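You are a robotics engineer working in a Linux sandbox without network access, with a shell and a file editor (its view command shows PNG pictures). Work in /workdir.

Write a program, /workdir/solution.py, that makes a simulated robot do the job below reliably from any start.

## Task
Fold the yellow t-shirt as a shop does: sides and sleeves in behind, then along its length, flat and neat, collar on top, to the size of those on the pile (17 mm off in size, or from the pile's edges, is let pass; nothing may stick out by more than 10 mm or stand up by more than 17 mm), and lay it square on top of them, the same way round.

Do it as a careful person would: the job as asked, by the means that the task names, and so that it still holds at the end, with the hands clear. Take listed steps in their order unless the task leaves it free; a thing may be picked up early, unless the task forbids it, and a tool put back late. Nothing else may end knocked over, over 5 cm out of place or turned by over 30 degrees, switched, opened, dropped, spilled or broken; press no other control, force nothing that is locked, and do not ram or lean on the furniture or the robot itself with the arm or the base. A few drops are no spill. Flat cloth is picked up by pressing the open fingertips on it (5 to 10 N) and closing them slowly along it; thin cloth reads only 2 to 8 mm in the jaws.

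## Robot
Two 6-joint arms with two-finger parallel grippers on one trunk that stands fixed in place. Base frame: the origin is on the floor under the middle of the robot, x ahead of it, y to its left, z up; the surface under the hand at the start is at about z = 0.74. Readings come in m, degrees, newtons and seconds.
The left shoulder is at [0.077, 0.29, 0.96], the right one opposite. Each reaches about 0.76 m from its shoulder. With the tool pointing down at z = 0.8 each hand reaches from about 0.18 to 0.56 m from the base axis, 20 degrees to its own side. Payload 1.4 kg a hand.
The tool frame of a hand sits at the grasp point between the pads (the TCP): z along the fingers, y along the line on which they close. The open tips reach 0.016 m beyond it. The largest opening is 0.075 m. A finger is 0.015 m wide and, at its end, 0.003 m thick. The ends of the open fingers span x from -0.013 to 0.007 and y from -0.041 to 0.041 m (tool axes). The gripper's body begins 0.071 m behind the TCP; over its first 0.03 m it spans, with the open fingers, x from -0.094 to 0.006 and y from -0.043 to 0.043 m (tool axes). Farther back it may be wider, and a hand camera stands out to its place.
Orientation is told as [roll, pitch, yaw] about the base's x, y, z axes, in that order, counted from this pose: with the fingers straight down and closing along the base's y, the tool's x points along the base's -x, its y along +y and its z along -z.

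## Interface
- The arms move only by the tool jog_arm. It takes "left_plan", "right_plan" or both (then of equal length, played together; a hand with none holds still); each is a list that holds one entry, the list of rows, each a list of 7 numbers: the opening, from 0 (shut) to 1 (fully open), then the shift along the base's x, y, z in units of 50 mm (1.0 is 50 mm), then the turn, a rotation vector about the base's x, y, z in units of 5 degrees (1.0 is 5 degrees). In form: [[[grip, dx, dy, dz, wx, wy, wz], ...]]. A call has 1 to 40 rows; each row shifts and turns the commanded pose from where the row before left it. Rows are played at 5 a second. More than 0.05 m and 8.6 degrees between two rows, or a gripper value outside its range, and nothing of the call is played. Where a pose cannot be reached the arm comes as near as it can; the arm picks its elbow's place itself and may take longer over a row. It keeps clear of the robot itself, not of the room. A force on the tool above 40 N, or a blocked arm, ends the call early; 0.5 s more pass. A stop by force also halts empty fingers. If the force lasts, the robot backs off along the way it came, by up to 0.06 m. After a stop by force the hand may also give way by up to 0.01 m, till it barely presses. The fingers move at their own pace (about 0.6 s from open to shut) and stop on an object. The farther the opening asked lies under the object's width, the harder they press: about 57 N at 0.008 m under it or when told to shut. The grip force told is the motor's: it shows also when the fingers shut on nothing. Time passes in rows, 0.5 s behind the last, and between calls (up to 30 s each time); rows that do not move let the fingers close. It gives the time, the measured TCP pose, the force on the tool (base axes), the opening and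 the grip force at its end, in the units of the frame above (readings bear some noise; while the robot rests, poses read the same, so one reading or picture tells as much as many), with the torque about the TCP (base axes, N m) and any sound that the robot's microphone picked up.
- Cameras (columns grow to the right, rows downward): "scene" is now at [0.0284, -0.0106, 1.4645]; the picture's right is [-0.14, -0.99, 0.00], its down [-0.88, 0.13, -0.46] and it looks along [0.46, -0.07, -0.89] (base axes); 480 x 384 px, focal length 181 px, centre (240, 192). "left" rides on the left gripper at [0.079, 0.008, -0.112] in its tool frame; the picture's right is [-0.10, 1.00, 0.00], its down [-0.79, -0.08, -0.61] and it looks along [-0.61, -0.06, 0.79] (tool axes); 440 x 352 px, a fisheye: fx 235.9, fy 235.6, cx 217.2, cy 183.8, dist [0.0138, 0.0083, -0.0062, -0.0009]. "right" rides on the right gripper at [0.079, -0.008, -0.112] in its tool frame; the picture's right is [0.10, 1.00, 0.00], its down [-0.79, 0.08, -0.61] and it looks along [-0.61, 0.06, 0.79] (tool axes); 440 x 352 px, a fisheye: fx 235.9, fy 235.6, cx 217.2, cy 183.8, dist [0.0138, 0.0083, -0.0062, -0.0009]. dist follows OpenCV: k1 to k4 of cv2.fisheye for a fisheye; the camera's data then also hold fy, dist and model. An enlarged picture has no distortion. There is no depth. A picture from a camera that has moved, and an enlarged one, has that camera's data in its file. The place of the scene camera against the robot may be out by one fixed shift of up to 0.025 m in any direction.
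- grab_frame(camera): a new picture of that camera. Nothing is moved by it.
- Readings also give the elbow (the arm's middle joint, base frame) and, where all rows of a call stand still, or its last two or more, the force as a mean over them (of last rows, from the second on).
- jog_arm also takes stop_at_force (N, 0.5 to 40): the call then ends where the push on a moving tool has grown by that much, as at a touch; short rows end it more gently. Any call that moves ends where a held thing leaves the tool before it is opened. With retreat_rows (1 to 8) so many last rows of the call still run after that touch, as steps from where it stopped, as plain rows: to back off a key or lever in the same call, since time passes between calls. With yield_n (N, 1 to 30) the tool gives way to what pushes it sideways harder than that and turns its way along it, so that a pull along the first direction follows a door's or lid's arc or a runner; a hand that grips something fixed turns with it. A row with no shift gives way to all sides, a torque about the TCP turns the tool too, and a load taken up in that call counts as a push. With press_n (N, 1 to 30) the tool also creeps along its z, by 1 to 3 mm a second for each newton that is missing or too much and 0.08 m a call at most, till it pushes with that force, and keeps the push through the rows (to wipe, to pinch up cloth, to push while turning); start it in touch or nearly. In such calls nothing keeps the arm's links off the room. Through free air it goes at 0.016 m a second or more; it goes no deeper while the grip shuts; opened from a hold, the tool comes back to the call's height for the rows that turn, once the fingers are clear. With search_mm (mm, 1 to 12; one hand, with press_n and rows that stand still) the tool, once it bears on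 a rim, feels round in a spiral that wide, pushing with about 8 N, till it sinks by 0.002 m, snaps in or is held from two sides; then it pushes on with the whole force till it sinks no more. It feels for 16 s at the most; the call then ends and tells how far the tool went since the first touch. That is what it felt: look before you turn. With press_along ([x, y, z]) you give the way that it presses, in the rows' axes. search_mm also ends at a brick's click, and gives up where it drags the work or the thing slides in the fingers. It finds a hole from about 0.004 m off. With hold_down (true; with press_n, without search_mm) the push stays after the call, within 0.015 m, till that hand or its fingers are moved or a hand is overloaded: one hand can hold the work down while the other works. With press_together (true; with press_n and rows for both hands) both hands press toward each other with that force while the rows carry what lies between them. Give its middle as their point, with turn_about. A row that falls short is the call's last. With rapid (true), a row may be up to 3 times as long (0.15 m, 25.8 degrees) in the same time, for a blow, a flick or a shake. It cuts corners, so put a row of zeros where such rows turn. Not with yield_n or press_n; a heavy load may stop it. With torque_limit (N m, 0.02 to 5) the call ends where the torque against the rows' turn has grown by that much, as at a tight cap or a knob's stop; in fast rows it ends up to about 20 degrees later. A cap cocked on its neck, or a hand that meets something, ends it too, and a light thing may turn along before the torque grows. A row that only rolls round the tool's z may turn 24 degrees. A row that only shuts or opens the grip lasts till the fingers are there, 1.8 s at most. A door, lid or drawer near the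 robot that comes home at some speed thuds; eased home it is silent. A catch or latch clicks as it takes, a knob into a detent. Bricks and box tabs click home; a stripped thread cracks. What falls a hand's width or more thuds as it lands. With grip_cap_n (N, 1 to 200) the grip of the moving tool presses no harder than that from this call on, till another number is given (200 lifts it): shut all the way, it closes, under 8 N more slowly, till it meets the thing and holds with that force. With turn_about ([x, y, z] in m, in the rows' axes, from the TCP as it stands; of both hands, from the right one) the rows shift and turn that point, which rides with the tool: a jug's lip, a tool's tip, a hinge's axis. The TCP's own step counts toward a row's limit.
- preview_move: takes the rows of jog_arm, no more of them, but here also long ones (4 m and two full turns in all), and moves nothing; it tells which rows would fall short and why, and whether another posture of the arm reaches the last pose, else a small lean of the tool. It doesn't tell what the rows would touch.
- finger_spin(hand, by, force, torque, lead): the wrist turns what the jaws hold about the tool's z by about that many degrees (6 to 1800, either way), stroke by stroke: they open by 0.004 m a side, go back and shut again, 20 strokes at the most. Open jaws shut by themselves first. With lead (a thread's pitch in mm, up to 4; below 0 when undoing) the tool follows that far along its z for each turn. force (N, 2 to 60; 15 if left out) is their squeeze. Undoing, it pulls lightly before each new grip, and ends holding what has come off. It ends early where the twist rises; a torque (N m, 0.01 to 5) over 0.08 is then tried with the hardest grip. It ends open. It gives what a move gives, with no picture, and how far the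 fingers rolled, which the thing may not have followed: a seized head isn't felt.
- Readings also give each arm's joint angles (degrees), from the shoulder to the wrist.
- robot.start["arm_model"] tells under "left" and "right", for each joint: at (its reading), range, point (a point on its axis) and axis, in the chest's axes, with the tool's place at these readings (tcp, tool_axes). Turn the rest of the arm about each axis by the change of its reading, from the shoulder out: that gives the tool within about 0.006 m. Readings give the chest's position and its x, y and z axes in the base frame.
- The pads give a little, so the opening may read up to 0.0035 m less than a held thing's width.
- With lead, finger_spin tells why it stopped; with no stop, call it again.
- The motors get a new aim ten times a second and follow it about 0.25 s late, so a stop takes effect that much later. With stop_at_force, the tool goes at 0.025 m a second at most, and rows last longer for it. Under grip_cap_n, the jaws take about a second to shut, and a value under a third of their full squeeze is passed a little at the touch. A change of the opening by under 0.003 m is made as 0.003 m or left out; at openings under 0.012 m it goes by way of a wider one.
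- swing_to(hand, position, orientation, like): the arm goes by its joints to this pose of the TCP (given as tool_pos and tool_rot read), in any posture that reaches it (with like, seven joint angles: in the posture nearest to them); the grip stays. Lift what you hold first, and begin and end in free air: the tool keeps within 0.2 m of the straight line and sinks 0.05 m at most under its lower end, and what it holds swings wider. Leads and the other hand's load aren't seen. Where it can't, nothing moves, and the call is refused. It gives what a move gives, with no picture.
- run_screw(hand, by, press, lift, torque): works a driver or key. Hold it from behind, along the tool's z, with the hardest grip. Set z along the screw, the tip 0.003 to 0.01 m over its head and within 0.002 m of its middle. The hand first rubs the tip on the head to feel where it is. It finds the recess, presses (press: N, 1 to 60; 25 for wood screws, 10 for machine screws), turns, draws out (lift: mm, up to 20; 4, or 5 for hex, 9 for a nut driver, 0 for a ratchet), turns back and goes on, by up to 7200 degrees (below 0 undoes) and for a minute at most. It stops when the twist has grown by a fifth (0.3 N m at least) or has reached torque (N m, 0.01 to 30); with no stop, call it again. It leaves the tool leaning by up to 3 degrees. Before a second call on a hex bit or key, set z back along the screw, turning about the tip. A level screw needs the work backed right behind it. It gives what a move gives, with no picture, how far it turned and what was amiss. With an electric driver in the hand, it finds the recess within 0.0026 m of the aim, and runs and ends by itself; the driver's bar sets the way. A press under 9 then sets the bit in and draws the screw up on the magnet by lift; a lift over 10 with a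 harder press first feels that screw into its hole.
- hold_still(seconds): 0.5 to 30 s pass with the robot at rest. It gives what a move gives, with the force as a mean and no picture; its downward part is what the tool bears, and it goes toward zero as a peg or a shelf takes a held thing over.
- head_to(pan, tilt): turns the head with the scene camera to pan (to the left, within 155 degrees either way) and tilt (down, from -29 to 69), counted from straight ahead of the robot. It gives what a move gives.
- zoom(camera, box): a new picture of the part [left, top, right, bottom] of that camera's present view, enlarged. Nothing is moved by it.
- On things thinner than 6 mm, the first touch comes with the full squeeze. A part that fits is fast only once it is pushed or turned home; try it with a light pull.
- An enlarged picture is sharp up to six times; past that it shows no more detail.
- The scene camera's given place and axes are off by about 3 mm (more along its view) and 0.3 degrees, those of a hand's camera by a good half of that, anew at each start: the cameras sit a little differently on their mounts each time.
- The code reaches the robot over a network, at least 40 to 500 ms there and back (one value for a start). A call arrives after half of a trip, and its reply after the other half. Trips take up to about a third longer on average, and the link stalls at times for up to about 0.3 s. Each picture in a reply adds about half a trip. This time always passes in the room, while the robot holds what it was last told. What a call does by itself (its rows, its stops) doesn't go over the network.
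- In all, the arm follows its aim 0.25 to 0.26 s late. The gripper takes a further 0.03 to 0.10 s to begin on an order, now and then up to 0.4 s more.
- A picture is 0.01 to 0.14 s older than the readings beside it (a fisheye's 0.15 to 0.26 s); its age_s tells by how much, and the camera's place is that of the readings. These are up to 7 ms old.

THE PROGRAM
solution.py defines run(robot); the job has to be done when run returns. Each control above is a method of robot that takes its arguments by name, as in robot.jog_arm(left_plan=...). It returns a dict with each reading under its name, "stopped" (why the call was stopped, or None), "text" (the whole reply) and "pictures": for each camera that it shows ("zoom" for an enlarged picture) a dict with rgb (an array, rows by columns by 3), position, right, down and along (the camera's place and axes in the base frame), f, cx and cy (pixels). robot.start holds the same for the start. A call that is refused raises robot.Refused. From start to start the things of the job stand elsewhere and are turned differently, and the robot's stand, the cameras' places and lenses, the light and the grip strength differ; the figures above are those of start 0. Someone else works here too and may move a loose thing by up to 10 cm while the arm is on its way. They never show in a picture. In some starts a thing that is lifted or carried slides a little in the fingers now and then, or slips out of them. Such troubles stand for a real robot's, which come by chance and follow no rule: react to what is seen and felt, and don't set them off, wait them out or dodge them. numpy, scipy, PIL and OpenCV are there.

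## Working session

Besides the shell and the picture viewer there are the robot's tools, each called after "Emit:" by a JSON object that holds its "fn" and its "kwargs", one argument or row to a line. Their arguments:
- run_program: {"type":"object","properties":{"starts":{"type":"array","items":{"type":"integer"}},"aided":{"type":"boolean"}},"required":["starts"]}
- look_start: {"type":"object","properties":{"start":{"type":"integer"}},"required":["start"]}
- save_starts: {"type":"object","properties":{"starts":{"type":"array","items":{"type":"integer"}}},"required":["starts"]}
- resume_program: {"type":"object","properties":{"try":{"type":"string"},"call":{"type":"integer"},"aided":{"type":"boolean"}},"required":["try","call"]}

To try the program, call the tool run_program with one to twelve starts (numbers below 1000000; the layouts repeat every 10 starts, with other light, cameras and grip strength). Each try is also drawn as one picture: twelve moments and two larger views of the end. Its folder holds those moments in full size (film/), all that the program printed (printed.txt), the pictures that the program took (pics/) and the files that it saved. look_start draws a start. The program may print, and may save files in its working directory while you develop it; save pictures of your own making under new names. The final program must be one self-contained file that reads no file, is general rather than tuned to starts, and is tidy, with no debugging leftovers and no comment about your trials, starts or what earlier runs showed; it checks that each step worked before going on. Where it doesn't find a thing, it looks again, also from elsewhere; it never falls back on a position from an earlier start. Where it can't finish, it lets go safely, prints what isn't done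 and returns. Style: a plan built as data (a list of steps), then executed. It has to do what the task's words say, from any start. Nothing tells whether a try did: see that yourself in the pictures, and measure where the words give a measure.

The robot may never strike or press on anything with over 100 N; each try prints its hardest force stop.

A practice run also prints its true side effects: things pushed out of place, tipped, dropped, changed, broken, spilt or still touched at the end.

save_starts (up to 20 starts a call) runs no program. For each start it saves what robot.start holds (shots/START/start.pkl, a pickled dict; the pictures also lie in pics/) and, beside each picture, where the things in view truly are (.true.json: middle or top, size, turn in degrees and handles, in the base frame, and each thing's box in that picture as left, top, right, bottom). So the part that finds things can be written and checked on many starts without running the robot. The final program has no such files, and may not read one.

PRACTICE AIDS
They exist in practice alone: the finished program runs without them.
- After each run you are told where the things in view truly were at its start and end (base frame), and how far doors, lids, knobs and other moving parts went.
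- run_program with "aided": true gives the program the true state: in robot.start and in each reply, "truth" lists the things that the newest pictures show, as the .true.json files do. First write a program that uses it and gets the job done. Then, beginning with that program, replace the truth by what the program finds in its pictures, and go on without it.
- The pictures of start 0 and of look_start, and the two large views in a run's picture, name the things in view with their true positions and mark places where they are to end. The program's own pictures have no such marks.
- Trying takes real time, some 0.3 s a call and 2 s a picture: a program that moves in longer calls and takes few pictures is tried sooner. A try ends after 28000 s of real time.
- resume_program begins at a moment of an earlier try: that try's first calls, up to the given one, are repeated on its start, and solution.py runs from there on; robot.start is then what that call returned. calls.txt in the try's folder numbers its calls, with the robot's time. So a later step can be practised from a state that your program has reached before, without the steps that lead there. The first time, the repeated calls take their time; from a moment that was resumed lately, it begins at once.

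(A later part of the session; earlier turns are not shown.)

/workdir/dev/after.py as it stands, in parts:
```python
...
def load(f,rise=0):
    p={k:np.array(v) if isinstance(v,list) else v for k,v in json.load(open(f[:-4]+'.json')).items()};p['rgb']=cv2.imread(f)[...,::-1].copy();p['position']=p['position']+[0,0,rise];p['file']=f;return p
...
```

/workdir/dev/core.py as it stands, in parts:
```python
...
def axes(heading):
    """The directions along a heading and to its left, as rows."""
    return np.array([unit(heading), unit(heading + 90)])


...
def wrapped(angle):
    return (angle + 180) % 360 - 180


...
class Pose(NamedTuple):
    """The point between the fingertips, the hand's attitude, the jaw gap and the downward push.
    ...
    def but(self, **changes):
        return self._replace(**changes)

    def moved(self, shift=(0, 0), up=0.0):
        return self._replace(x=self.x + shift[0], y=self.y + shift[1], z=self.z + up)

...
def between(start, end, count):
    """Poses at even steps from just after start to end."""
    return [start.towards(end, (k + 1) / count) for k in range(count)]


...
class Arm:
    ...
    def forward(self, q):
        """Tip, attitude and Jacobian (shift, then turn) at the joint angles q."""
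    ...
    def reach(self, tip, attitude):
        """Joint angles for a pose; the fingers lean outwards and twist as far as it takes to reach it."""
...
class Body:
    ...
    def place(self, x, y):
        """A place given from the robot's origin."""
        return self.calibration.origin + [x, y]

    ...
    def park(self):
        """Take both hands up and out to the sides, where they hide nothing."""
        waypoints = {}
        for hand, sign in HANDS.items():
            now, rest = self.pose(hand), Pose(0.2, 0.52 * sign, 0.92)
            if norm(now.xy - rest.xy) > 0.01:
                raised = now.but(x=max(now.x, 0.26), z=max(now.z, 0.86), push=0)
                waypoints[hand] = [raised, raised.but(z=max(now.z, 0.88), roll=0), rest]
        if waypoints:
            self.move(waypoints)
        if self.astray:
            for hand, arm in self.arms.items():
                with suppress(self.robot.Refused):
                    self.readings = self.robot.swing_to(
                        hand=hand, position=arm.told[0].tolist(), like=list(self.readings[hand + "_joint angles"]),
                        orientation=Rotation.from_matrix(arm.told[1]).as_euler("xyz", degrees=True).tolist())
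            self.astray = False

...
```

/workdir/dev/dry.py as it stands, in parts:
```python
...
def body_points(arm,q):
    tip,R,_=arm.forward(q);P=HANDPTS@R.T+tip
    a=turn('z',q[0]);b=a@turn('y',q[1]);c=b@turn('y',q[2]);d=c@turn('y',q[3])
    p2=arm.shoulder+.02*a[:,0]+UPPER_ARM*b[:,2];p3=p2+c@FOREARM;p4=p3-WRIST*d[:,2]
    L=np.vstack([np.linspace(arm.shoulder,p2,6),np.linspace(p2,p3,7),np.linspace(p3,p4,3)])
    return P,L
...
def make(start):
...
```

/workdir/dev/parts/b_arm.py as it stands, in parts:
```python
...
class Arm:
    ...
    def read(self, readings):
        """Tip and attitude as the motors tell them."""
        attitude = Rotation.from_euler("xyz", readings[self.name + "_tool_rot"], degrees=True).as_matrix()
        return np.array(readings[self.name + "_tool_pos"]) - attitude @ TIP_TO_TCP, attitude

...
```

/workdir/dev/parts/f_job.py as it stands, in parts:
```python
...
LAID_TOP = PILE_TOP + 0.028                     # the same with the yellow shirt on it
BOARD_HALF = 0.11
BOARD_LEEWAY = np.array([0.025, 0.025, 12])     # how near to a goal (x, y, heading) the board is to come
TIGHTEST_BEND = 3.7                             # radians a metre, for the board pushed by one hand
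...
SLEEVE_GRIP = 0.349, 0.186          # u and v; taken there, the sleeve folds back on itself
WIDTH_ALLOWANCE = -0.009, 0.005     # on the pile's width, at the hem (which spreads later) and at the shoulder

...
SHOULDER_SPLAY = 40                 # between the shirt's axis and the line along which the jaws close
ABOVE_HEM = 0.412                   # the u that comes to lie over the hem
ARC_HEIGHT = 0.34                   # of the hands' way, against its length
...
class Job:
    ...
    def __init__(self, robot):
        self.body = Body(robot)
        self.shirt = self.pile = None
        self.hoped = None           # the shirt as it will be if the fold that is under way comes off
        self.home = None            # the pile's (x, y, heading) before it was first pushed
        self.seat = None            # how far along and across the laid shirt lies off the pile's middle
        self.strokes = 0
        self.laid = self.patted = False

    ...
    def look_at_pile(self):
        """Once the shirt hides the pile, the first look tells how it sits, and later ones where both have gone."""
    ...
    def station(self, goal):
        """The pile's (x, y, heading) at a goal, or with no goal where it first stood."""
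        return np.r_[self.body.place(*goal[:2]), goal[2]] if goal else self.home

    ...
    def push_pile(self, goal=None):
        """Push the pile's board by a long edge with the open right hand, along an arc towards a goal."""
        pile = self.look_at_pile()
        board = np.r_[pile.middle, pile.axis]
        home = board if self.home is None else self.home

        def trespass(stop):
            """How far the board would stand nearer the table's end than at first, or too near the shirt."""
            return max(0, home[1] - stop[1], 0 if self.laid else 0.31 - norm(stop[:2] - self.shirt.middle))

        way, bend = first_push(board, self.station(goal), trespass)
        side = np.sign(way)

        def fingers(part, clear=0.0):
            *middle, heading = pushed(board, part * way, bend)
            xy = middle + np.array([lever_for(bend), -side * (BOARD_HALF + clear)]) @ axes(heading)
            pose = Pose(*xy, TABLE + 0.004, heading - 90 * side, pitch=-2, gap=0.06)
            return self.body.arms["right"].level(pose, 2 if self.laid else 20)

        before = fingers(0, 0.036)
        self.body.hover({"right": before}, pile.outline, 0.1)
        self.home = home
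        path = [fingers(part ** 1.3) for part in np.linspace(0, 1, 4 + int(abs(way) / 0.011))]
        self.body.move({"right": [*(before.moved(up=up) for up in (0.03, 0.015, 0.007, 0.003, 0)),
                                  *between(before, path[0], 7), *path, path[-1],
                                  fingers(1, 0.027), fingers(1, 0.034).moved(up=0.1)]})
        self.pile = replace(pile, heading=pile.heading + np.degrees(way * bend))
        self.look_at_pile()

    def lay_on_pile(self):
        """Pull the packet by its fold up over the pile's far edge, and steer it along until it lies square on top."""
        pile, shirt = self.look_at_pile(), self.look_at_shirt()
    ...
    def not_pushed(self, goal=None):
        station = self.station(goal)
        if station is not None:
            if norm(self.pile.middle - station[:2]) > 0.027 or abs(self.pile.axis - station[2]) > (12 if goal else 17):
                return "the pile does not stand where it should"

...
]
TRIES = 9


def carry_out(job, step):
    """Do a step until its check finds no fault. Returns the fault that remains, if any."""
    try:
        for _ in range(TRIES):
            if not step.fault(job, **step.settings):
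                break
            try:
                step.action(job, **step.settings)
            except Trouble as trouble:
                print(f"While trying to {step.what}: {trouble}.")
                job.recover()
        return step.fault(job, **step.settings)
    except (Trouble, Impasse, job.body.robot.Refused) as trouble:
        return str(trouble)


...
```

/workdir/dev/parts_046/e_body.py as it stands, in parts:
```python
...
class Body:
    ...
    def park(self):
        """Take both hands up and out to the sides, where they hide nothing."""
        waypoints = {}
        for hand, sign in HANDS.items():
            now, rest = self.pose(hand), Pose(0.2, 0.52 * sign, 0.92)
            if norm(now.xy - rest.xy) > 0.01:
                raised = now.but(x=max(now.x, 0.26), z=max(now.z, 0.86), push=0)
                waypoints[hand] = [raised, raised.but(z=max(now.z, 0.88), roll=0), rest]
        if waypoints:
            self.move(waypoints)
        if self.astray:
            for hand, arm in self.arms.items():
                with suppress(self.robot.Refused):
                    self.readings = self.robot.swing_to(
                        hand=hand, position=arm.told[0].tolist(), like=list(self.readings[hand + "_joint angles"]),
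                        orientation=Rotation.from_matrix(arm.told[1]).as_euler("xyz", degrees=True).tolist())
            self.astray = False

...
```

View /workdir/dev/m2.png

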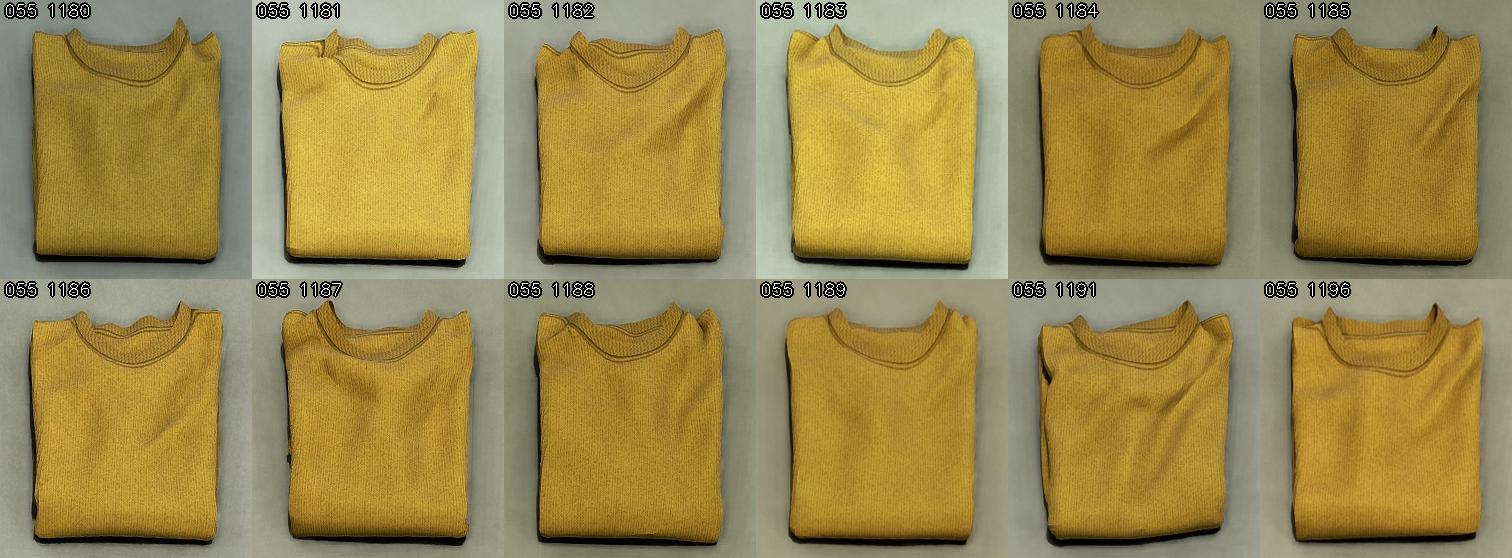

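```bash
cd /workdir; sed -n '/## 13/,$p' runs/055_start1189/log.txt | grep -E "plan|pile  *m=|push_pile" | cut -c1-190; for d in runs/055*; do echo ${d: -4} $(grep -E "TRUE|TRUTH 1" $d/log.txt | grep -o "blue=\[[^]]*\]" | tr -d ' ' | tr '\n' ' '); done; sed -n '/## 11/,/## 12/p' runs/055_start1186/log.txt | cut -c1-200 | head -24
```

```text
  122 pile m=[361.3 -71.3] h=8.9 ax=10.6 left=[ 61.1 100.1] right=[76.2 90.3] end=[233.1 229.4] W=179 L=221 res=2.4 out=3.7 in=-8.4 top 0.824
  122 plan way=-205 bend=-0.8 from [361.3 -71.3  10.6] to [ 415.  -269.3   19.8] goal [ 500.9 -456.2   28. ]
  125 push_pile  t=233 w=1428 r p=[ 357 -137  844] o=[110  -2   0] err=[-2.2  0.6 -1. ] F=[-2.1 -0.1 -4.1] op=59.6 gf=0
  128 pile m=[ 429.4 -253.3] h=23.7 ax=25.3 left=[ 55.7 101.1] right=[72.4 94.3] end=[234.9 227.6] W=182 L=221 res=2.5 out=5.9 in=-7.7 top 0.824
  130 pile m=[ 429.4 -253.2] h=23.5 ax=25.2 left=[ 56.2 102.4] right=[72.2 93.1] end=[234.5 227.5] W=182 L=221 res=2.4 out=5.7 in=-7.8 top 0.824
  130 plan way=-214 bend=0.3 from [ 429.4 -253.2   25.2] to [ 514.6 -450.    21.6] goal [ 500.9 -456.2   28. ]
  133 push_pile  t=252 w=1523 r p=[ 465 -315  844] o=[112  -2   0] err=[ -0.2  -1.8 -36. ] F=[-1.1 -0.6 -3.2] op=59.6 gf=0
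  134 push_pile  t=253 w=1526 r p=[ 465 -315  844] o=[112  -2   0] err=[ 1.2  0.3 -2.1] F=[-0.4 -0.3 -2.7] op=59.6 gf=0
  137 pile m=[ 527.4 -430.2] h=24.8 ax=27.8 left=[ 47.4 107.1] right=[78.6 92.7] end=[234.1 229.9] W=185 L=220 res=3.0 out=9.3 in=-18.0 top 0.824
  139 pile m=[ 527.4 -430.3] h=24.9 ax=27.6 left=[ 50.4 106.7] right=[77.8 93. ] end=[234.  229.8] W=185 L=220 res=3.0 out=8.5 in=-18.2 top 0.824
  139 plan way=149 bend=-3.7 from [ 527.4 -430.3   27.6] to [ 497.3 -286.    -4. ] goal [ 500.9 -456.2   28. ]
  142 push_pile  t=270 w=1575 r p=[ 422 -425  844] o=[-94  -2   0] err=[-0.8  1.1 -1.5] F=[ 4.8 -1.3 -2.5] op=60.3 gf=0
  145 pile m=[ 498.3 -295.2] h=-0.5 ax=-0.8 left=[ 76.  102.1] right=[60.7 90.8] end=[234.8 225.4] W=181 L=222 res=2.5 out=4.0 in=-8.1 top 0.824
  147 pile m=[ 498.5 -295.4] h=1.2 ax=-0.8 left=[80.1 93.3] right=[56.6 99.9] end=[237.5 222.1] W=182 L=222 res=2.6 out=6.1 in=-11.5 top 0.824
  147 plan way=-30 bend=3.7 from [ 498.5 -295.4   -0.8] to [ 496.4 -325.1   -7.1] goal [ 500.9 -456.2   28. ]
  150 push_pile  t=286 w=1602 r p=[ 579 -190  844] o=[83  2  0] err=[2.3 1.5 1.7] F=[16.8  4.5  0.8] op=59.6 gf=0
  153 pile m=[ 497.3 -301.7] h=-2.0 ax=-1.9 left=[ 73. 102.] right=[64.  90.7] end=[234.7 225.7] W=181 L=222 res=2.5 out=3.7 in=-7.9 top 0.824
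  155 pile m=[ 497.1 -301.7] h=-1.5 ax=-1.9 left=[ 77.4 102. ] right=[60.  90.5] end=[235.7 224.9] W=181 L=222 res=2.5 out=3.8 in=-7.8 top 0.824
  155 plan way=-133 bend=-3.7 from [ 497.1 -301.7   -1.9] to [ 525.  -430.8   26.3] goal [ 500.9 -456.2   28. ]
  158 push_pile  t=302 w=1642 r p=[ 403 -331  844] o=[116  -2   0] err=[-0.8  1.8 -1.3] F=[ 5.  -0.9 -2.8] op=59.6 gf=0
  161 pile m=[ 540.7 -419.7] h=24.6 ax=27.6 left=[ 48.6 107.1] right=[79.  92.3] end=[233.2 229.9] W=185 L=220 res=3.1 out=8.8 in=-18.9 top 0.824
  163 pile m=[ 540.4 -419.8] h=24.2 ax=27.6 left=[ 46.  108.7] right=[80.1 91.1] end=[233.  230.3] W=185 L=220 res=3.0 out=9.6 in=-17.7 top 0.824
  163 plan way=186 bend=-3.7 from [ 540.4 -419.8   27.6] to [ 515.4 -239.   -11.8] goal [ 500.9 -456.2   28. ]
  166 push_pile  t=320 w=1688 r p=[ 422 -367  844] o=[-102   -2    0] err=[-0.2 -0.1 -2.3] F=[ 4.9 -1.3 -3.3] op=59.6 gf=0
  169 pile m=[ 514.7 -240.7] h=-9.0 ax=-8.9 left=[ 73.6 100.8] right=[64.2 90.3] end=[234.8 224.6] W=180 L=222 res=2.6 out=4.3 in=-9.9 top 0.824
  171 pile m=[ 514.5 -240.6] h=-8.9 ax=-8.9 left=[ 74.3 100.4] right=[64.  90.6] end=[234.9 224.7] W=180 L=222 res=2.5 out=4.1 in=-9.5 top 0.824
  171 plan way=-41 bend=3.7 from [ 514.5 -240.6   -8.9] to [ 505.2 -280.4  -17.6] goal [ 500.9 -456.2   28. ]
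  174 push_pile  t=336 w=1709 r p=[ 611 -163  844] o=[72  2  0] err=[ 0.5  0.5 -4.3] F=[10.   2.8 -1.2] op=59.9 gf=0
  177 pile m=[ 510.4 -267.5] h=-12.2 ax=-12.5 left=[75.6 99.9] right=[62.3 91. ] end=[235.4 224. ] W=180 L=222 res=2.5 out=4.1 in=-10.0 top 0.824
  179 pile m=[ 510.3 -267.6] h=-11.7 ax=-12.5 left=[77.4 97.4] right=[60.8 93.2] end=[236.4 223.3] W=180 L=222 res=2.5 out=4.1 in=-11.1 top 0.824
  179 plan way=-191 bend=-0.6 from [ 510.3 -267.6  -12.5] to [ 478.9 -456.3   -6.4] goal [ 500.9 -456.2   28. ]
  182 push_pile  t=356 w=1752 r p=[ 488 -312  844] o=[84 -2  0] err=[ 0.4  0.6 -2.7] F=[-1.4 -1.  -2.5] op=59.6 gf=0
  185 pile m=[ 497.1 -433.9] h=-1.6 ax=-1.3 left=[ 73.7 103.9] right=[65.5 91.4] end=[233.9 225.1] W=184 L=223 res=2.7 out=4.3 in=-8.6 top 0.824
  187 pile m=[ 496.8 -433.9] h=-0.9 ax=-1.4 left=[ 80.3 102.7] right=[61.1 92.1] end=[235.4 224.4] W=184 L=222 res=2.6 out=4.2 in=-8.1 top 0.824
  187 plan way=49 bend=3.7 from [ 496.8 -433.9   -1.4] to [ 493.6 -385.3    8.9] goal [ 500.9 -456.2   28. ]
  190 push_pile  t=371 w=1778 r p=[ 580 -518  844] o=[-81   2   0] err=[ 1.2 -2.1  6.4] F=[ 7.1 -2.6 -0.4] op=59.9 gf=0
  193 pile m=[ 497.3 -387.7] h=6.1 ax=6.4 left=[ 74.  103.7] right=[67.2 91.9] end=[234.2 226.4] W=184 L=222 res=2.7 out=4.0 in=-8.1 top 0.824
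1180 blue=[13,9] blue=[13,9] blue=[13,9] blue=[19,9] blue=[19,9] blue=[19,9] blue=[19,9] blue=[17,6]
1181 blue=[12,9] blue=[12,9] blue=[12,9] blue=[15,9] blue=[15,9] blue=[15,9] blue=[15,9] blue=[16,10]
1182 blue=[13,10] blue=[13,10] blue=[13,10] blue=[15,10] blue=[15,10] blue=[15,10] blue=[15,10] blue=[13,4]
1183 blue=[12,10] blue=[12,10] blue=[12,10] blue=[22,11] blue=[22,11] blue=[22,11] blue=[22,11] blue=[18,0]
1184 blue=[13,10] blue=[13,10] blue=[13,10] blue=[16,9] blue=[16,9] blue=[16,9] blue=[16,10] blue=[13,-2]
1185 blue=[13,10] blue=[13,10] blue=[13,10] blue=[21,10] blue=[21,10] blue=[21,10] blue=[21,10] blue=[19,5]
1186 blue=[13,8] blue=[13,8] blue=[13,8] blue=[20,8] blue=[20,8] blue=[20,8] blue=[20,8] blue=[21,5]
1187 blue=[13,10] blue=[13,10] blue=[13,10] blue=[19,10] blue=[19,10] blue=[19,10] blue=[19,10] blue=[12,7]
1188 blue=[13,8] blue=[13,8] blue=[13,8] blue=[22,8] blue=[22,8] blue=[22,8] blue=[23,8] blue=[20,4]
1189 blue=[12,9] blue=[12,9] blue=[12,9] blue=[21,10] blue=[21,10] blue=[21,10] blue=[21,10]
1191 blue=[14,10] blue=[14,10] blue=[14,10] blue=[14,10] blue=[13,10] blue=[13,10] blue=[14,10] blue=[13,9]
1196 blue=[13,8] blue=[13,8] blue=[13,8] blue=[13,8] blue=[13,8] blue=[13,8] blue=[13,8] blue=[10,2]
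## 11 pull the shirt onto the pile
   91 TRUE green=[379. -71.] h=14 blue=[13, 8] yellow=[300, 8] box=[[202, 89], [200, -76], [401, -81], [396, 94]] hem=[[397, 22], [399, -15]] neck=[407, 1] top=0.777
   91 pile m=[397.1 -79.2] h=14.1 ax=14.6 left=[72.8 90.7] right=[81.9 91.7] end=[229.  227.4] W=177 L=224 res=1.3 out=3.2 in=-7.3 top 0.777
   93 TRUE green=[379. -71.] h=14 blue=[13, 8] yellow=[300, 8] box=[[202, 89], [200, -76], [401, -81], [396, 94]] hem=[[397, 22], [399, -15]] neck=[407, 1] top=0.777
   93 shirt m=[694.5   1.2] h=17.6 ax=13.7 left=[107.4  94.3] right=[42.8 88.1] end=[238.1 220.3] W=176 L=223 res=2.0 out=10.5 in=-8.4 top 0.777
   94 hover      t=164 w=989 l p=[579  31 841] o=[-76  32   6] err=[ 1.6 -0.2 -0.9] F=[-3.   2.   1.4] op=50.0 gf=0
   94 hover      t=164 w=989 r p=[604 -82 841] o=[104  32  -6] err=[4.7 2.  3. ] F=[1.6 0.7 2.1] op=50.0 gf=0
   95 TRUE green=[379. -71.] h=14 blue=[13, 8] yellow=[300, 8] box=[[202, 89], [200, -76], [401, -81], [396, 94]] hem=[[397, 22], [399, -15]] neck=[407, 1] top=0.777
   96 sight l [-2.9 -1.3 -0.1]
   97 sight r [-2.1  2.4 -1.5]
   98 pinch      t=169 w=1041 l p=[601  36 744] o=[-76  32   6] err=[ 5.4 -7.7 12.1] F=[-3.9  1.   9. ] op=5.2 gf=54
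   98 pinch      t=169 w=1041 r p=[626 -76 744] o=[104  32  -6] err=[ 9.4  6.  15.1] F=[-1.3 -0.7  9.8] op=8.8 gf=14
   99 lay_on_pil t=175 w=1125 l p=[326 -45 845] o=[-74  32  30] err=[ 0.9 -4.7  1.4] F=[ 0.8 -0.1 -0.5] op=4.8 gf=54
   99 lay_on_pil t=175 w=1125 r p=[ 356 -151  845] o=[106  32 -30] err=[ 0.   3.3 -0.3] F=[ 5.1  0.4 -0.9] op=7.2 gf=8
  101 TRUE green=[371. -72.] h=13 blue=[20, 8] yellow=[28, -4] box=[[-61, 72], [-58, -83], [125, -96], [129, 80]] hem=[[124, 14], [127, -24]] neck=[126, -11] top=0.857
  101 drift -5.7
  102 lay_on_pil t=178 w=1183 l p=[292 -54 831] o=[-70  32  32] err=[ 1.  -3.2 -2.3] F=[0.8 3.1 1.4] op=4.8 gf=54
  102 lay_on_pil t=178 w=1183 r p=[ 329 -158  831] o=[110  32 -32] err=[-1.   3.9  0. ] F=[-1.7  2.9 -0.6] op=7.2 gf=7
  104 let_go     t=181 w=1224 l p=[255 -64 891] o=[-70  32  10] err=[ 1.6 -1.6  0.5] F=[ 0.2 -0.4 -5. ] op=38.0 gf=0
  104 let_go     t=181 w=1224 r p=[ 292 -168  891] o=[110  32 -10] err=[-1.5 -0.4 -1.3] F=[-2.3 -0.4 -3.5] op=38.4 gf=0
      ["left hand out of reach, approached as far as the arm can: row 11 (row 11: the arm would meet the robot's body; short by 0.03 m and 4.0 degrees)"]
PRINT While trying to pull the shirt onto the pile: a move ended early (out of reach).
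  107 clear_hand t=186 w=1231 l p=[241 194 907] o=[-36  16  -3] err=[-6.9  2.9 -4.4] F=[-3.1 -0.3 -2.2] op=18.0 gf=0
  107 clear_hand t=186 w=1231 r p=[ 248 -344  905] o=[55 17  3] err=[-1.2 -1.9  0.3] F=[-2.3  1.9 -2.6] op=19.2 gf=0
```

View /workdir/dev/m.png

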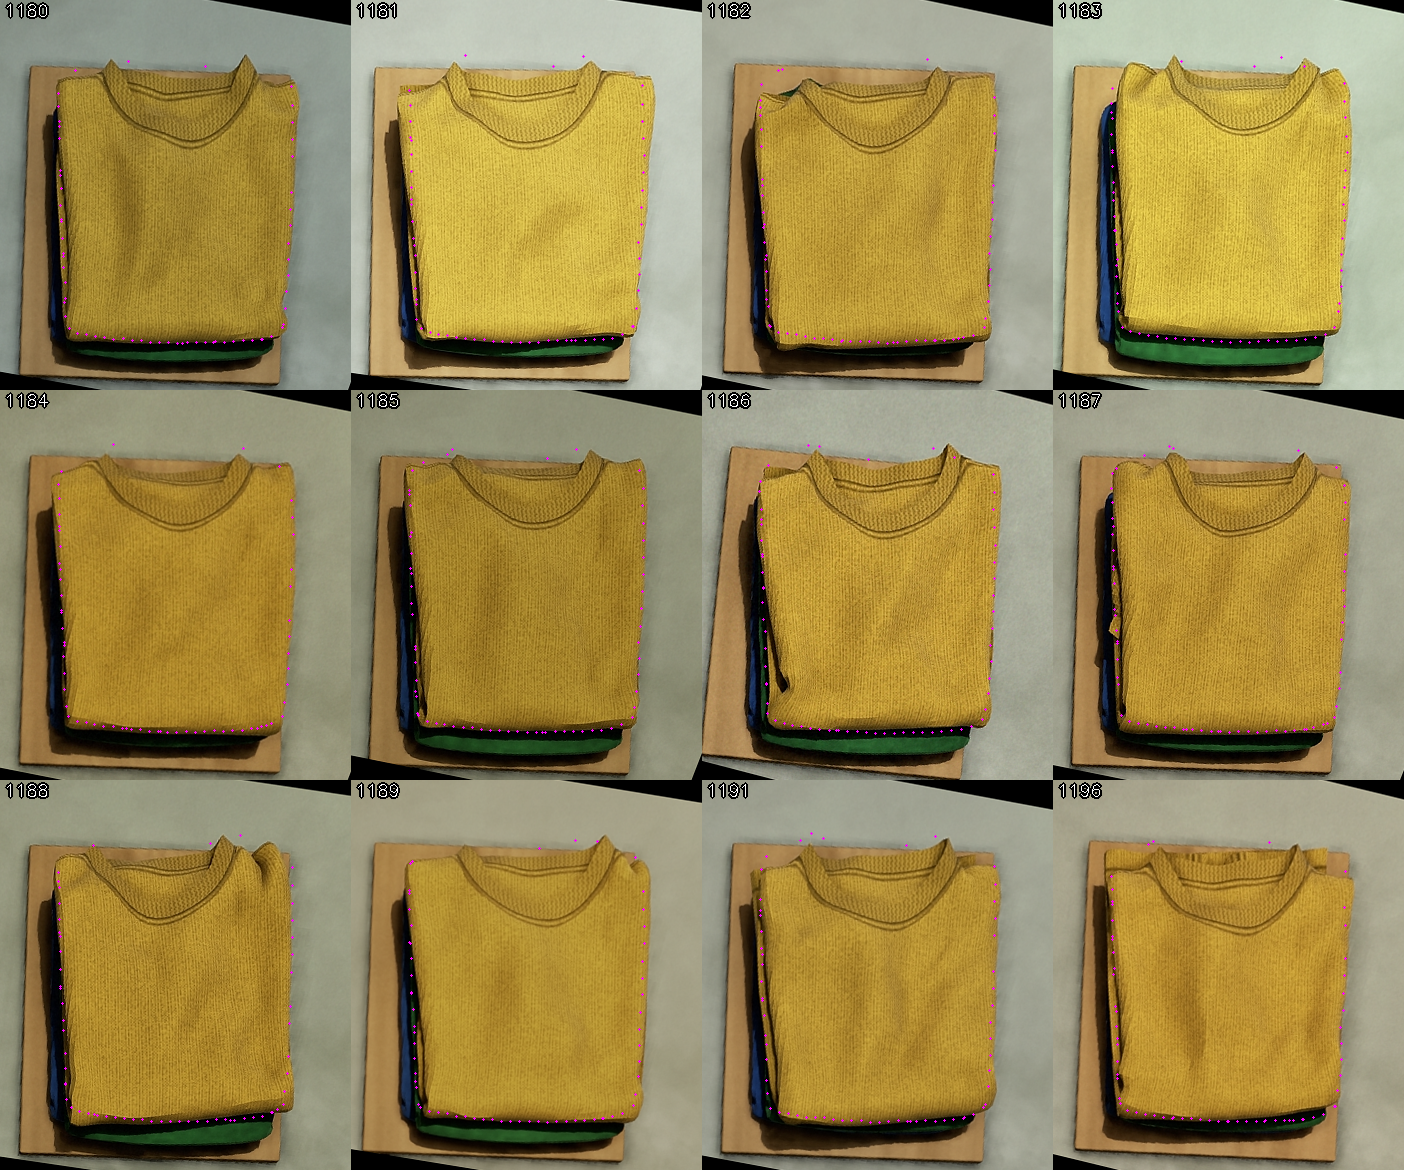

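```bash
cd /workdir; for d in runs/046*; do echo ${d: -4} $(grep -E "TRUE|TRUTH 1" $d/log.txt | grep -o "blue=\[[^]]*\]" | tr -d ' ' | sed -n '3p;4p;6p' | tr '\n' ' '); done | paste - - -; cat > dev/pushes.py <<'EOF'
import sys;sys.path.insert(0,'/workdir/dev')
from after import *
np.set_printoptions(precision=1)
def board(f):
    T=pickle.load(open(f,'rb'))[1];b=[t for t in T if 'board' in t['name']]
    return np.r_[np.array(b[0]['centre'][:2])*1e3,b[0]['yaw']+90] if b else None
num=lambda s:np.array([float(x) for x in re.findall(r'-?\d+\.?\d*',s)])
R=[]
for d in sum((sorted(glob.glob(a)) for a in sys.argv[1:]),[]):
    L=open(d+'/log.txt').read().split('\n');Z={int(f.split('_')[-2]):f for f in glob.glob(d+'/s*_zoom.pkl') if 'h_' not in os.path.basename(f)}
    off=None
    for i,l in enumerate(L):
        m=re.match(r' *(\d+) plan way=(\S+) bend=(\S+) from (\[.*?\]) to (\[.*?\]) goal (\[.*?\])',l)
        if not m: continue
        n=int(m[1]);nx=next((x for x in L[i+1:] if ' pile m=' in x or 'PRINT' in x),None)
        if not nx or 'PRINT' in nx: continue
        a,b=board(Z[n]),board(Z[int(nx.split()[0])])
        if a is None or b is None: continue
        fr,to=num(m[4]),num(m[5]);way,bend=float(m[2]),float(m[3]);laid='s13' in Z[n]
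        if off is None: off=a-fr
        e=fr+off-a;e[:2]=axes(a[2])@e[:2]
        mv=axes((a[2]+b[2])/2)@(b-a)[:2];tw=wrapped(b[2]-a[2])
        R.append([laid,way,bend,mv[1],mv[0],np.radians(tw)/mv[1]*1e3,*e])
        if laid: print(d[5:8],d[-4:],f'way {way:5.0f}>{mv[1]:5.0f} side {mv[0]:4.0f} bend {bend:4.1f}>{R[-1][5]:4.1f} est-true',e)
R=np.array(R);pickle.dump(R,open('/workdir/dev/pushes.pkl','wb'))
for laid in 0,1:
  for sg in 1,-1:
    S=R[(R[:,0]==laid)&(R[:,1]*sg>80)]
    if len(S)>2: print('laid',laid,'dir',sg,len(S),'short',(np.abs(S[:,1])-np.abs(S[:,3])).mean().round(1),(np.abs(S[:,1])-np.abs(S[:,3])).std().round(1),'side',S[:,4].mean().round(1),S[:,4].std().round(1),'dbend',(S[:,5]-S[:,2]).mean().round(2),(S[:,5]-S[:,2]).std().round(2),'est',S[:,6:].mean(0),S[:,6:].std(0))
EOF
python dev/pushes.py 'runs/046*' 'runs/055*'
```

```text
1140 blue=[14,9] blue=[19,9] blue=[19,9]	1141 blue=[12,8] blue=[12,8] blue=[12,8]	1142 blue=[13,10] blue=[15,11] blue=[15,11]
1143 blue=[13,10] blue=[19,11] blue=[19,11]	1144 blue=[12,8] blue=[19,9] blue=[19,9]	1145 blue=[13,10] blue=[21,10] blue=[21,10]
1146 blue=[13,9] blue=[13,9] blue=[13,9]	1147 blue=[13,9] blue=[26,8] blue=[27,8]	1148 blue=[13,8] blue=[13,8] blue=[13,8]
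1149 blue=[13,8] blue=[17,9] blue=[17,9]	1151 blue=[13,9] blue=[15,9] blue=[15,9]	1158 blue=[12,8] blue=[18,9] blue=[18,9]
046 1140 way  -206> -195 side   -2 bend -0.2>-0.3 est-true [ 1.8  2.9 -2.3]
046 1141 way  -160> -157 side    4 bend  0.6> 0.1 est-true [-1.7  1.4  0.6]
046 1142 way  -200> -193 side    8 bend  0.0>-0.4 est-true [-2.4  3.6  0.4]
046 1144 way  -197> -180 side   -5 bend  3.3> 3.5 est-true [ 6.6  1.2 -2.6]
046 1145 way  -182> -180 side    9 bend  1.3> 0.9 est-true [1.2 2.6 1.1]
046 1147 way  -183> -159 side    3 bend  3.7> 3.6 est-true [-1.3 -0.8  0.5]
046 1148 way  -185> -185 side   17 bend  1.3> 0.8 est-true [0.4 1.9 2.9]
046 1149 way  -207> -203 side   13 bend -0.3>-0.3 est-true [-1.9  6.   0. ]
046 1151 way   -81>  -81 side   11 bend  3.7> 2.8 est-true [0.5 1.1 2.2]
046 1151 way   -72>  -71 side   10 bend -2.7>-3.4 est-true [-3.2  2.7  1.5]
046 1158 way  -188> -184 side   14 bend  1.3> 0.8 est-true [4.1 3.3 2.1]
055 1180 way  -198> -189 side    2 bend -0.1>-0.3 est-true [-0.3  4.  -0.9]
055 1181 way  -155> -154 side    8 bend  0.5>-0.1 est-true [-0.9 -1.5  1.1]
055 1182 way  -201> -195 side   19 bend  0.6>-0.0 est-true [0.7 2.5 2.8]
055 1183 way  -191> -182 side    3 bend  3.7> 3.7 est-true [ 3.1 -8.5 -1.8]
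055 1184 way  -191> -181 side   11 bend  3.5> 3.3 est-true [ 5.3 -3.3  1.3]
055 1185 way  -166> -164 side   15 bend  1.3> 0.9 est-true [ 0.8 -0.6  2.2]
055 1186 way   -29>    0 side    0 bend  3.7> nan est-true [-1.5 -2.6  4.5]
055 1187 way  -181> -174 side    3 bend  3.7> 3.6 est-true [ 0.5 -5.2 -0.2]
055 1188 way  -187> -182 side   18 bend  1.5> 0.9 est-true [-0.2  0.2  2.9]
055 1189 way  -214> -204 side   21 bend  0.3>-0.2 est-true [-2.9  2.2  1.2]
055 1189 way   149>  135 side    0 bend -3.7>-3.6 est-true [-2.5  5.4  1.6]
055 1189 way   -30>   -6 side   -1 bend  3.7> 2.9 est-true [-10.8   5.1   1.2]
055 1189 way  -133> -122 side   18 bend -3.7>-4.2 est-true [-11.2   4.5   1.1]
055 1189 way  -191> -168 side   14 bend -0.6>-1.2 est-true [-14.5   4.8   1.5]
055 1189 way    49>   48 side   -1 bend  3.7> 2.9 est-true [-11.8   9.5   0.6]
055 1191 way   -88>  -90 side   10 bend  3.7> 2.9 est-true [-0.5  2.6  2.5]
055 1191 way   -63>  -65 side    9 bend -2.9>-4.0 est-true [-4.5  4.1  2.1]
055 1196 way  -205> -177 side   13 bend  3.7> 3.6 est-true [ 6.  -2.2  2. ]
055 1196 way   -28>   -3 side   -0 bend  3.3> 5.8 est-true [-2.4  5.   0.4]
laid 0 dir 1 25 short 3.5 7.2 side -9.9 3.1 dbend 0.23 0.15 est [ 0.2 -0.6 -0. ] [0.7 2.  0.1]
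laid 1 dir -1 23 short 8.2 7.7 side 9.9 6.8 dbend -0.37 0.28 est [-0.3  1.   0.9] [4.7 3.3 1.6]/workdir/dev/pushes.py:23: RuntimeWarning: invalid value encountered in scalar divide
  R.append([laid,way,bend,mv[1],mv[0],np.radians(tw)/mv[1]*1e3,*e])
```

```bash
cd /workdir; python - <<'EOF'
p='dev/parts/f_job.py';s=open(p).read()
def rep(a,b):
    global s
    assert s.count(a)==1,a
    s=s.replace(a,b)
rep("BOARD_HALF = 0.11\n","BOARD_HALF = 0.105                              # from its middle to the fingers that push it\n")
rep("WIDTH_ALLOWANCE = -0.009, 0.005 ","WIDTH_ALLOWANCE = -0.007, 0.001 ")
rep("ABOVE_HEM = 0.412 ","ABOVE_HEM = 0.403 ")
rep("""        self.seat = None            # how""","""        self.slant = 0.0            # how far the pushing fingers turn the board beyond what is meant
        self.seat = None            # how""")
rep("heading - 90 * side, pitch=-2, gap=0.06)","heading - 90 * side - self.slant, pitch=-2, gap=0.06)")
rep("before = fingers(0, 0.036)","before = fingers(0, 0.041)")
rep("fingers(1, 0.027), fingers(1, 0.034).moved(up=0.1)]})","fingers(1, 0.032), fingers(1, 0.039).moved(up=0.1)]})")
rep("""        self.pile = replace(pile, heading=pile.heading + np.degrees(way * bend))
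        self.look_at_pile()
""","""        self.pile = replace(pile, heading=pile.heading + np.degrees(way * bend))
        gone = norm(self.look_at_pile().middle - pile.middle)
        if gone > 0.06:
            self.slant += 0.7 * np.clip(self.pile.axis - pile.axis - np.degrees(side * gone * bend), -4, 4)
""")
rep("""        station = self.station(goal)
        if station is not None:
            if norm(self.pile.middle - station[:2]) > 0.027 or abs(self.pile.axis - station[2]) > (12 if goal else 17):
""","""        station, (shift, twist) = self.station(goal), (0.027, 12) if goal else (0.031, 17)
        if station is not None:
            if norm(self.pile.middle - station[:2]) > shift or abs(self.pile.axis - station[2]) > twist:
""")
rep("TRIES = 9\n","TRIES, TROUBLES = 14, 5      # for each step, at the most\n")
rep("""    try:
        for _ in range(TRIES):
            if not step.fault(job, **step.settings):
                break
            try:
                step.action(job, **step.settings)
            except Trouble as trouble:
""","""    troubles = 0
    try:
        for _ in range(TRIES):
            if troubles == TROUBLES or not step.fault(job, **step.settings):
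                break
            try:
                step.action(job, **step.settings)
            except Trouble as trouble:
                troubles += 1
""")
open(p,'w').write(s)
p='dev/parts/e_body.py';s=open(p).read()
rep("""                raised = now.but(x=max(now.x, 0.26), z=max(now.z, 0.86), push=0)
                waypoints[hand] = [raised, raised.but(z=max(now.z, 0.88), roll=0), rest]
""","""                raised = now.but(x=max(now.x, self.place(0.28, 0)[0]), z=max(now.z, 0.86), push=0)
                waypoints[hand] = [raised, raised.but(z=max(now.z, 0.88), roll=0), rest]
""")
open(p,'w').write(s)
EOF
python dev/dry.py 'range(10)' | tail -14; grep -h "reach" runs/04[1-9]*/log.txt runs/05*/log.txt runs/042*/printed.txt | cut -c1-170 | sort | uniq -c
python - <<'EOF'
import sys;sys.path.insert(0,'/workdir/dev')
import dry,core,numpy as np
from core import *
np.set_printoptions(precision=0,suppress=True,linewidth=200)
job,f=dry.make(6);job.verbose=False;job.body.park();a=job.body.arms['left']
for x0,xr in((.242,.182),(.28,.182),(.28,.21)):
  s=Pose(x0,-.056,.891,-70,32);e=Pose(xr,.528,.92);out=[]
  for p in between(s,e,14):
    q=a.reach(np.array(p[:3]),p.attitude);P,L=dry.body_points(a,q);cam=a.forward(q)[0]+a.forward(q)[1]@[-.1,0,.135]
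    out.append(np.r_[p.y*1e3,cam*1e3,np.degrees(q[1:4])])
  print(np.array(out).T)
EOF
```

```text
turn the shirt across the table : rplate=27#5 llean=-30#0 rlean=-23#0
smooth the shirt : rpile=35#1 llean=-15#4 rlean=-24#4
fold the near side in : 
draw the shirt nearer : 
fold the far side in : llean=-4#4
turn the collar towards the robot : lJ6=9#0 rtable=30#0 rlean=-39#0
fold the shoulders over to the hem : lplate=24#0 ltable=16#1 rplate=24#0 rpile=13#3 rtable=20#0 llean=-22#1 rlean=-20#0
make room for the pile : ltable=25#0 rpile=16#1 rtable=16#0 hands=31#0 llean=-19#0 rlean=-26#0
push the pile in front of the shirt : rpile=10#9 rJ4=12#1 rlean=-11#6
line the shirt up with the pile : ltable=23#8 rtable=13#0 llean=-20#8 rlean=-27#0
pull the shirt onto the pile : lplate=16#2 lpile=20#0 rplate=34#1 rpile=16#5 rtable=35#5 rlean=-7#5
pat the shirt flat : 
push the pile back into its place : rpile=23#5 rJ6=6#9 rlean=-11#7
time 244.29999999999998
      1       ["left hand out of reach, approached as far as the arm can: row 11 (row 11: the arm would meet the robot's body; short by 0.03 m and 4.0 degrees)"]
      1 PRINT While trying to pull the shirt onto the pile: a move ended early (out of reach).
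[[ -14.   27.   69.  111.  153.  194.  236.  278.  319.  361.  403.  445.  486.  528.]
 [ 173.  158.  144.  132.  121.  111.  103.   96.   90.   86.   83.   82.   81.   82.]
 [ 125.  158.  190.  222.  252.  283.  312.  342.  372.  402.  433.  464.  495.  528.]
 [ 961.  969.  977.  985.  993. 1000. 1008. 1015. 1022. 1029. 1036. 1042. 1049. 1055.]
 [   3.   -3.  -10.  -16.  -22.  -27.  -30.  -32.  -30.  -26.  -20.  -13.   -5.    3.]
 [  30.   36.   40.   44.   47.   49.   50.   49.   48.   46.   42.   37.   30.   21.]
 [ -63.  -60.  -56.  -51.  -45.  -40.  -35.  -30.  -28.  -26.  -26.  -26.  -26.  -25.]]
[[ -14.   27.   69.  111.  153.  194.  236.  278.  319.  361.  403.  445.  486.  528.]
 [ 208.  191.  174.  159.  145.  133.  122.  112.  104.   97.   92.   87.   84.   82.]
 [ 125.  158.  190.  222.  252.  283.  312.  342.  372.  402.  433.  464.  495.  528.]
 [ 961.  969.  977.  985.  993. 1000. 1008. 1015. 1022. 1029. 1036. 1042. 1049. 1055.]
 [   7.    1.   -5.  -12.  -17.  -22.  -26.  -28.  -27.  -24.  -19.  -12.   -5.    3.]
 [  26.   32.   36.   40.   44.   46.   47.   47.   46.   44.   41.   36.   29.   21.]
 [ -62.  -60.  -56.  -52.  -47.  -42.  -37.  -33.  -29.  -28.  -27.  -26.  -26.  -25.]]
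[[ -14.   27.   69.  111.  153.  194.  236.  278.  319.  361.  403.  445.  486.  528.]
 [ 210.  195.  180.  167.  155.  145.  136.  128.  122.  117.  114.  111.  110.  110.]
 [ 125.  158.  190.  222.  252.  283.  312.  342.  372.  402.  433.  464.  495.  528.]
 [ 961.  969.  977.  985.  993. 1000. 1008. 1015. 1022. 1029. 1036. 1042. 1049. 1055.]
 [   8.    1.   -4.  -10.  -15.  -20.  -22.  -23.  -22.  -19.  -14.   -8.   -1.    7.]
 [  25.   31.   36.   39.   42.   44.   45.   45.   44.   41.   38.   32.   26.   17.]
 [ -62.  -60.  -56.  -52.  -47.  -43.  -38.  -34.  -31.  -30.  -28.  -27.  -26.  -24.]]
```

```bash
cd /workdir; sed -i 's/Pose(0.2, 0.52 \* sign, 0.92)/Pose(0.24, 0.53 * sign, 0.92)/' dev/parts/e_body.py; python dev/dry.py 'range(10)' | tail -14 | cut -c1-150
```

```text
turn the shirt across the table : lJ4=12#0 rplate=27#5 llean=-30#0 rlean=-23#0
smooth the shirt : rpile=35#1 llean=-15#4 rlean=-24#4
fold the near side in : 
draw the shirt nearer : 
fold the far side in : llean=-4#4
turn the collar towards the robot : lJ6=9#0 rtable=30#0 rlean=-39#0
fold the shoulders over to the hem : lplate=24#0 ltable=16#1 rplate=24#0 rpile=13#3 rtable=20#0 llean=-22#1 rlean=-20#0
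make room for the pile : ltable=25#0 rpile=16#1 rtable=16#0 hands=31#0 llean=-19#0 rlean=-26#0
push the pile in front of the shirt : rpile=10#9 rJ4=12#1 rlean=-11#6
line the shirt up with the pile : ltable=23#8 rtable=13#0 llean=-20#8 rlean=-27#0
pull the shirt onto the pile : lplate=16#2 lpile=20#0 rplate=34#1 rpile=16#5 rtable=35#5 rlean=-7#5
pat the shirt flat : 
push the pile back into its place : rpile=23#5 rJ6=6#9 rJ4=12#1 rlean=-11#7
time 243.49999999999994
```

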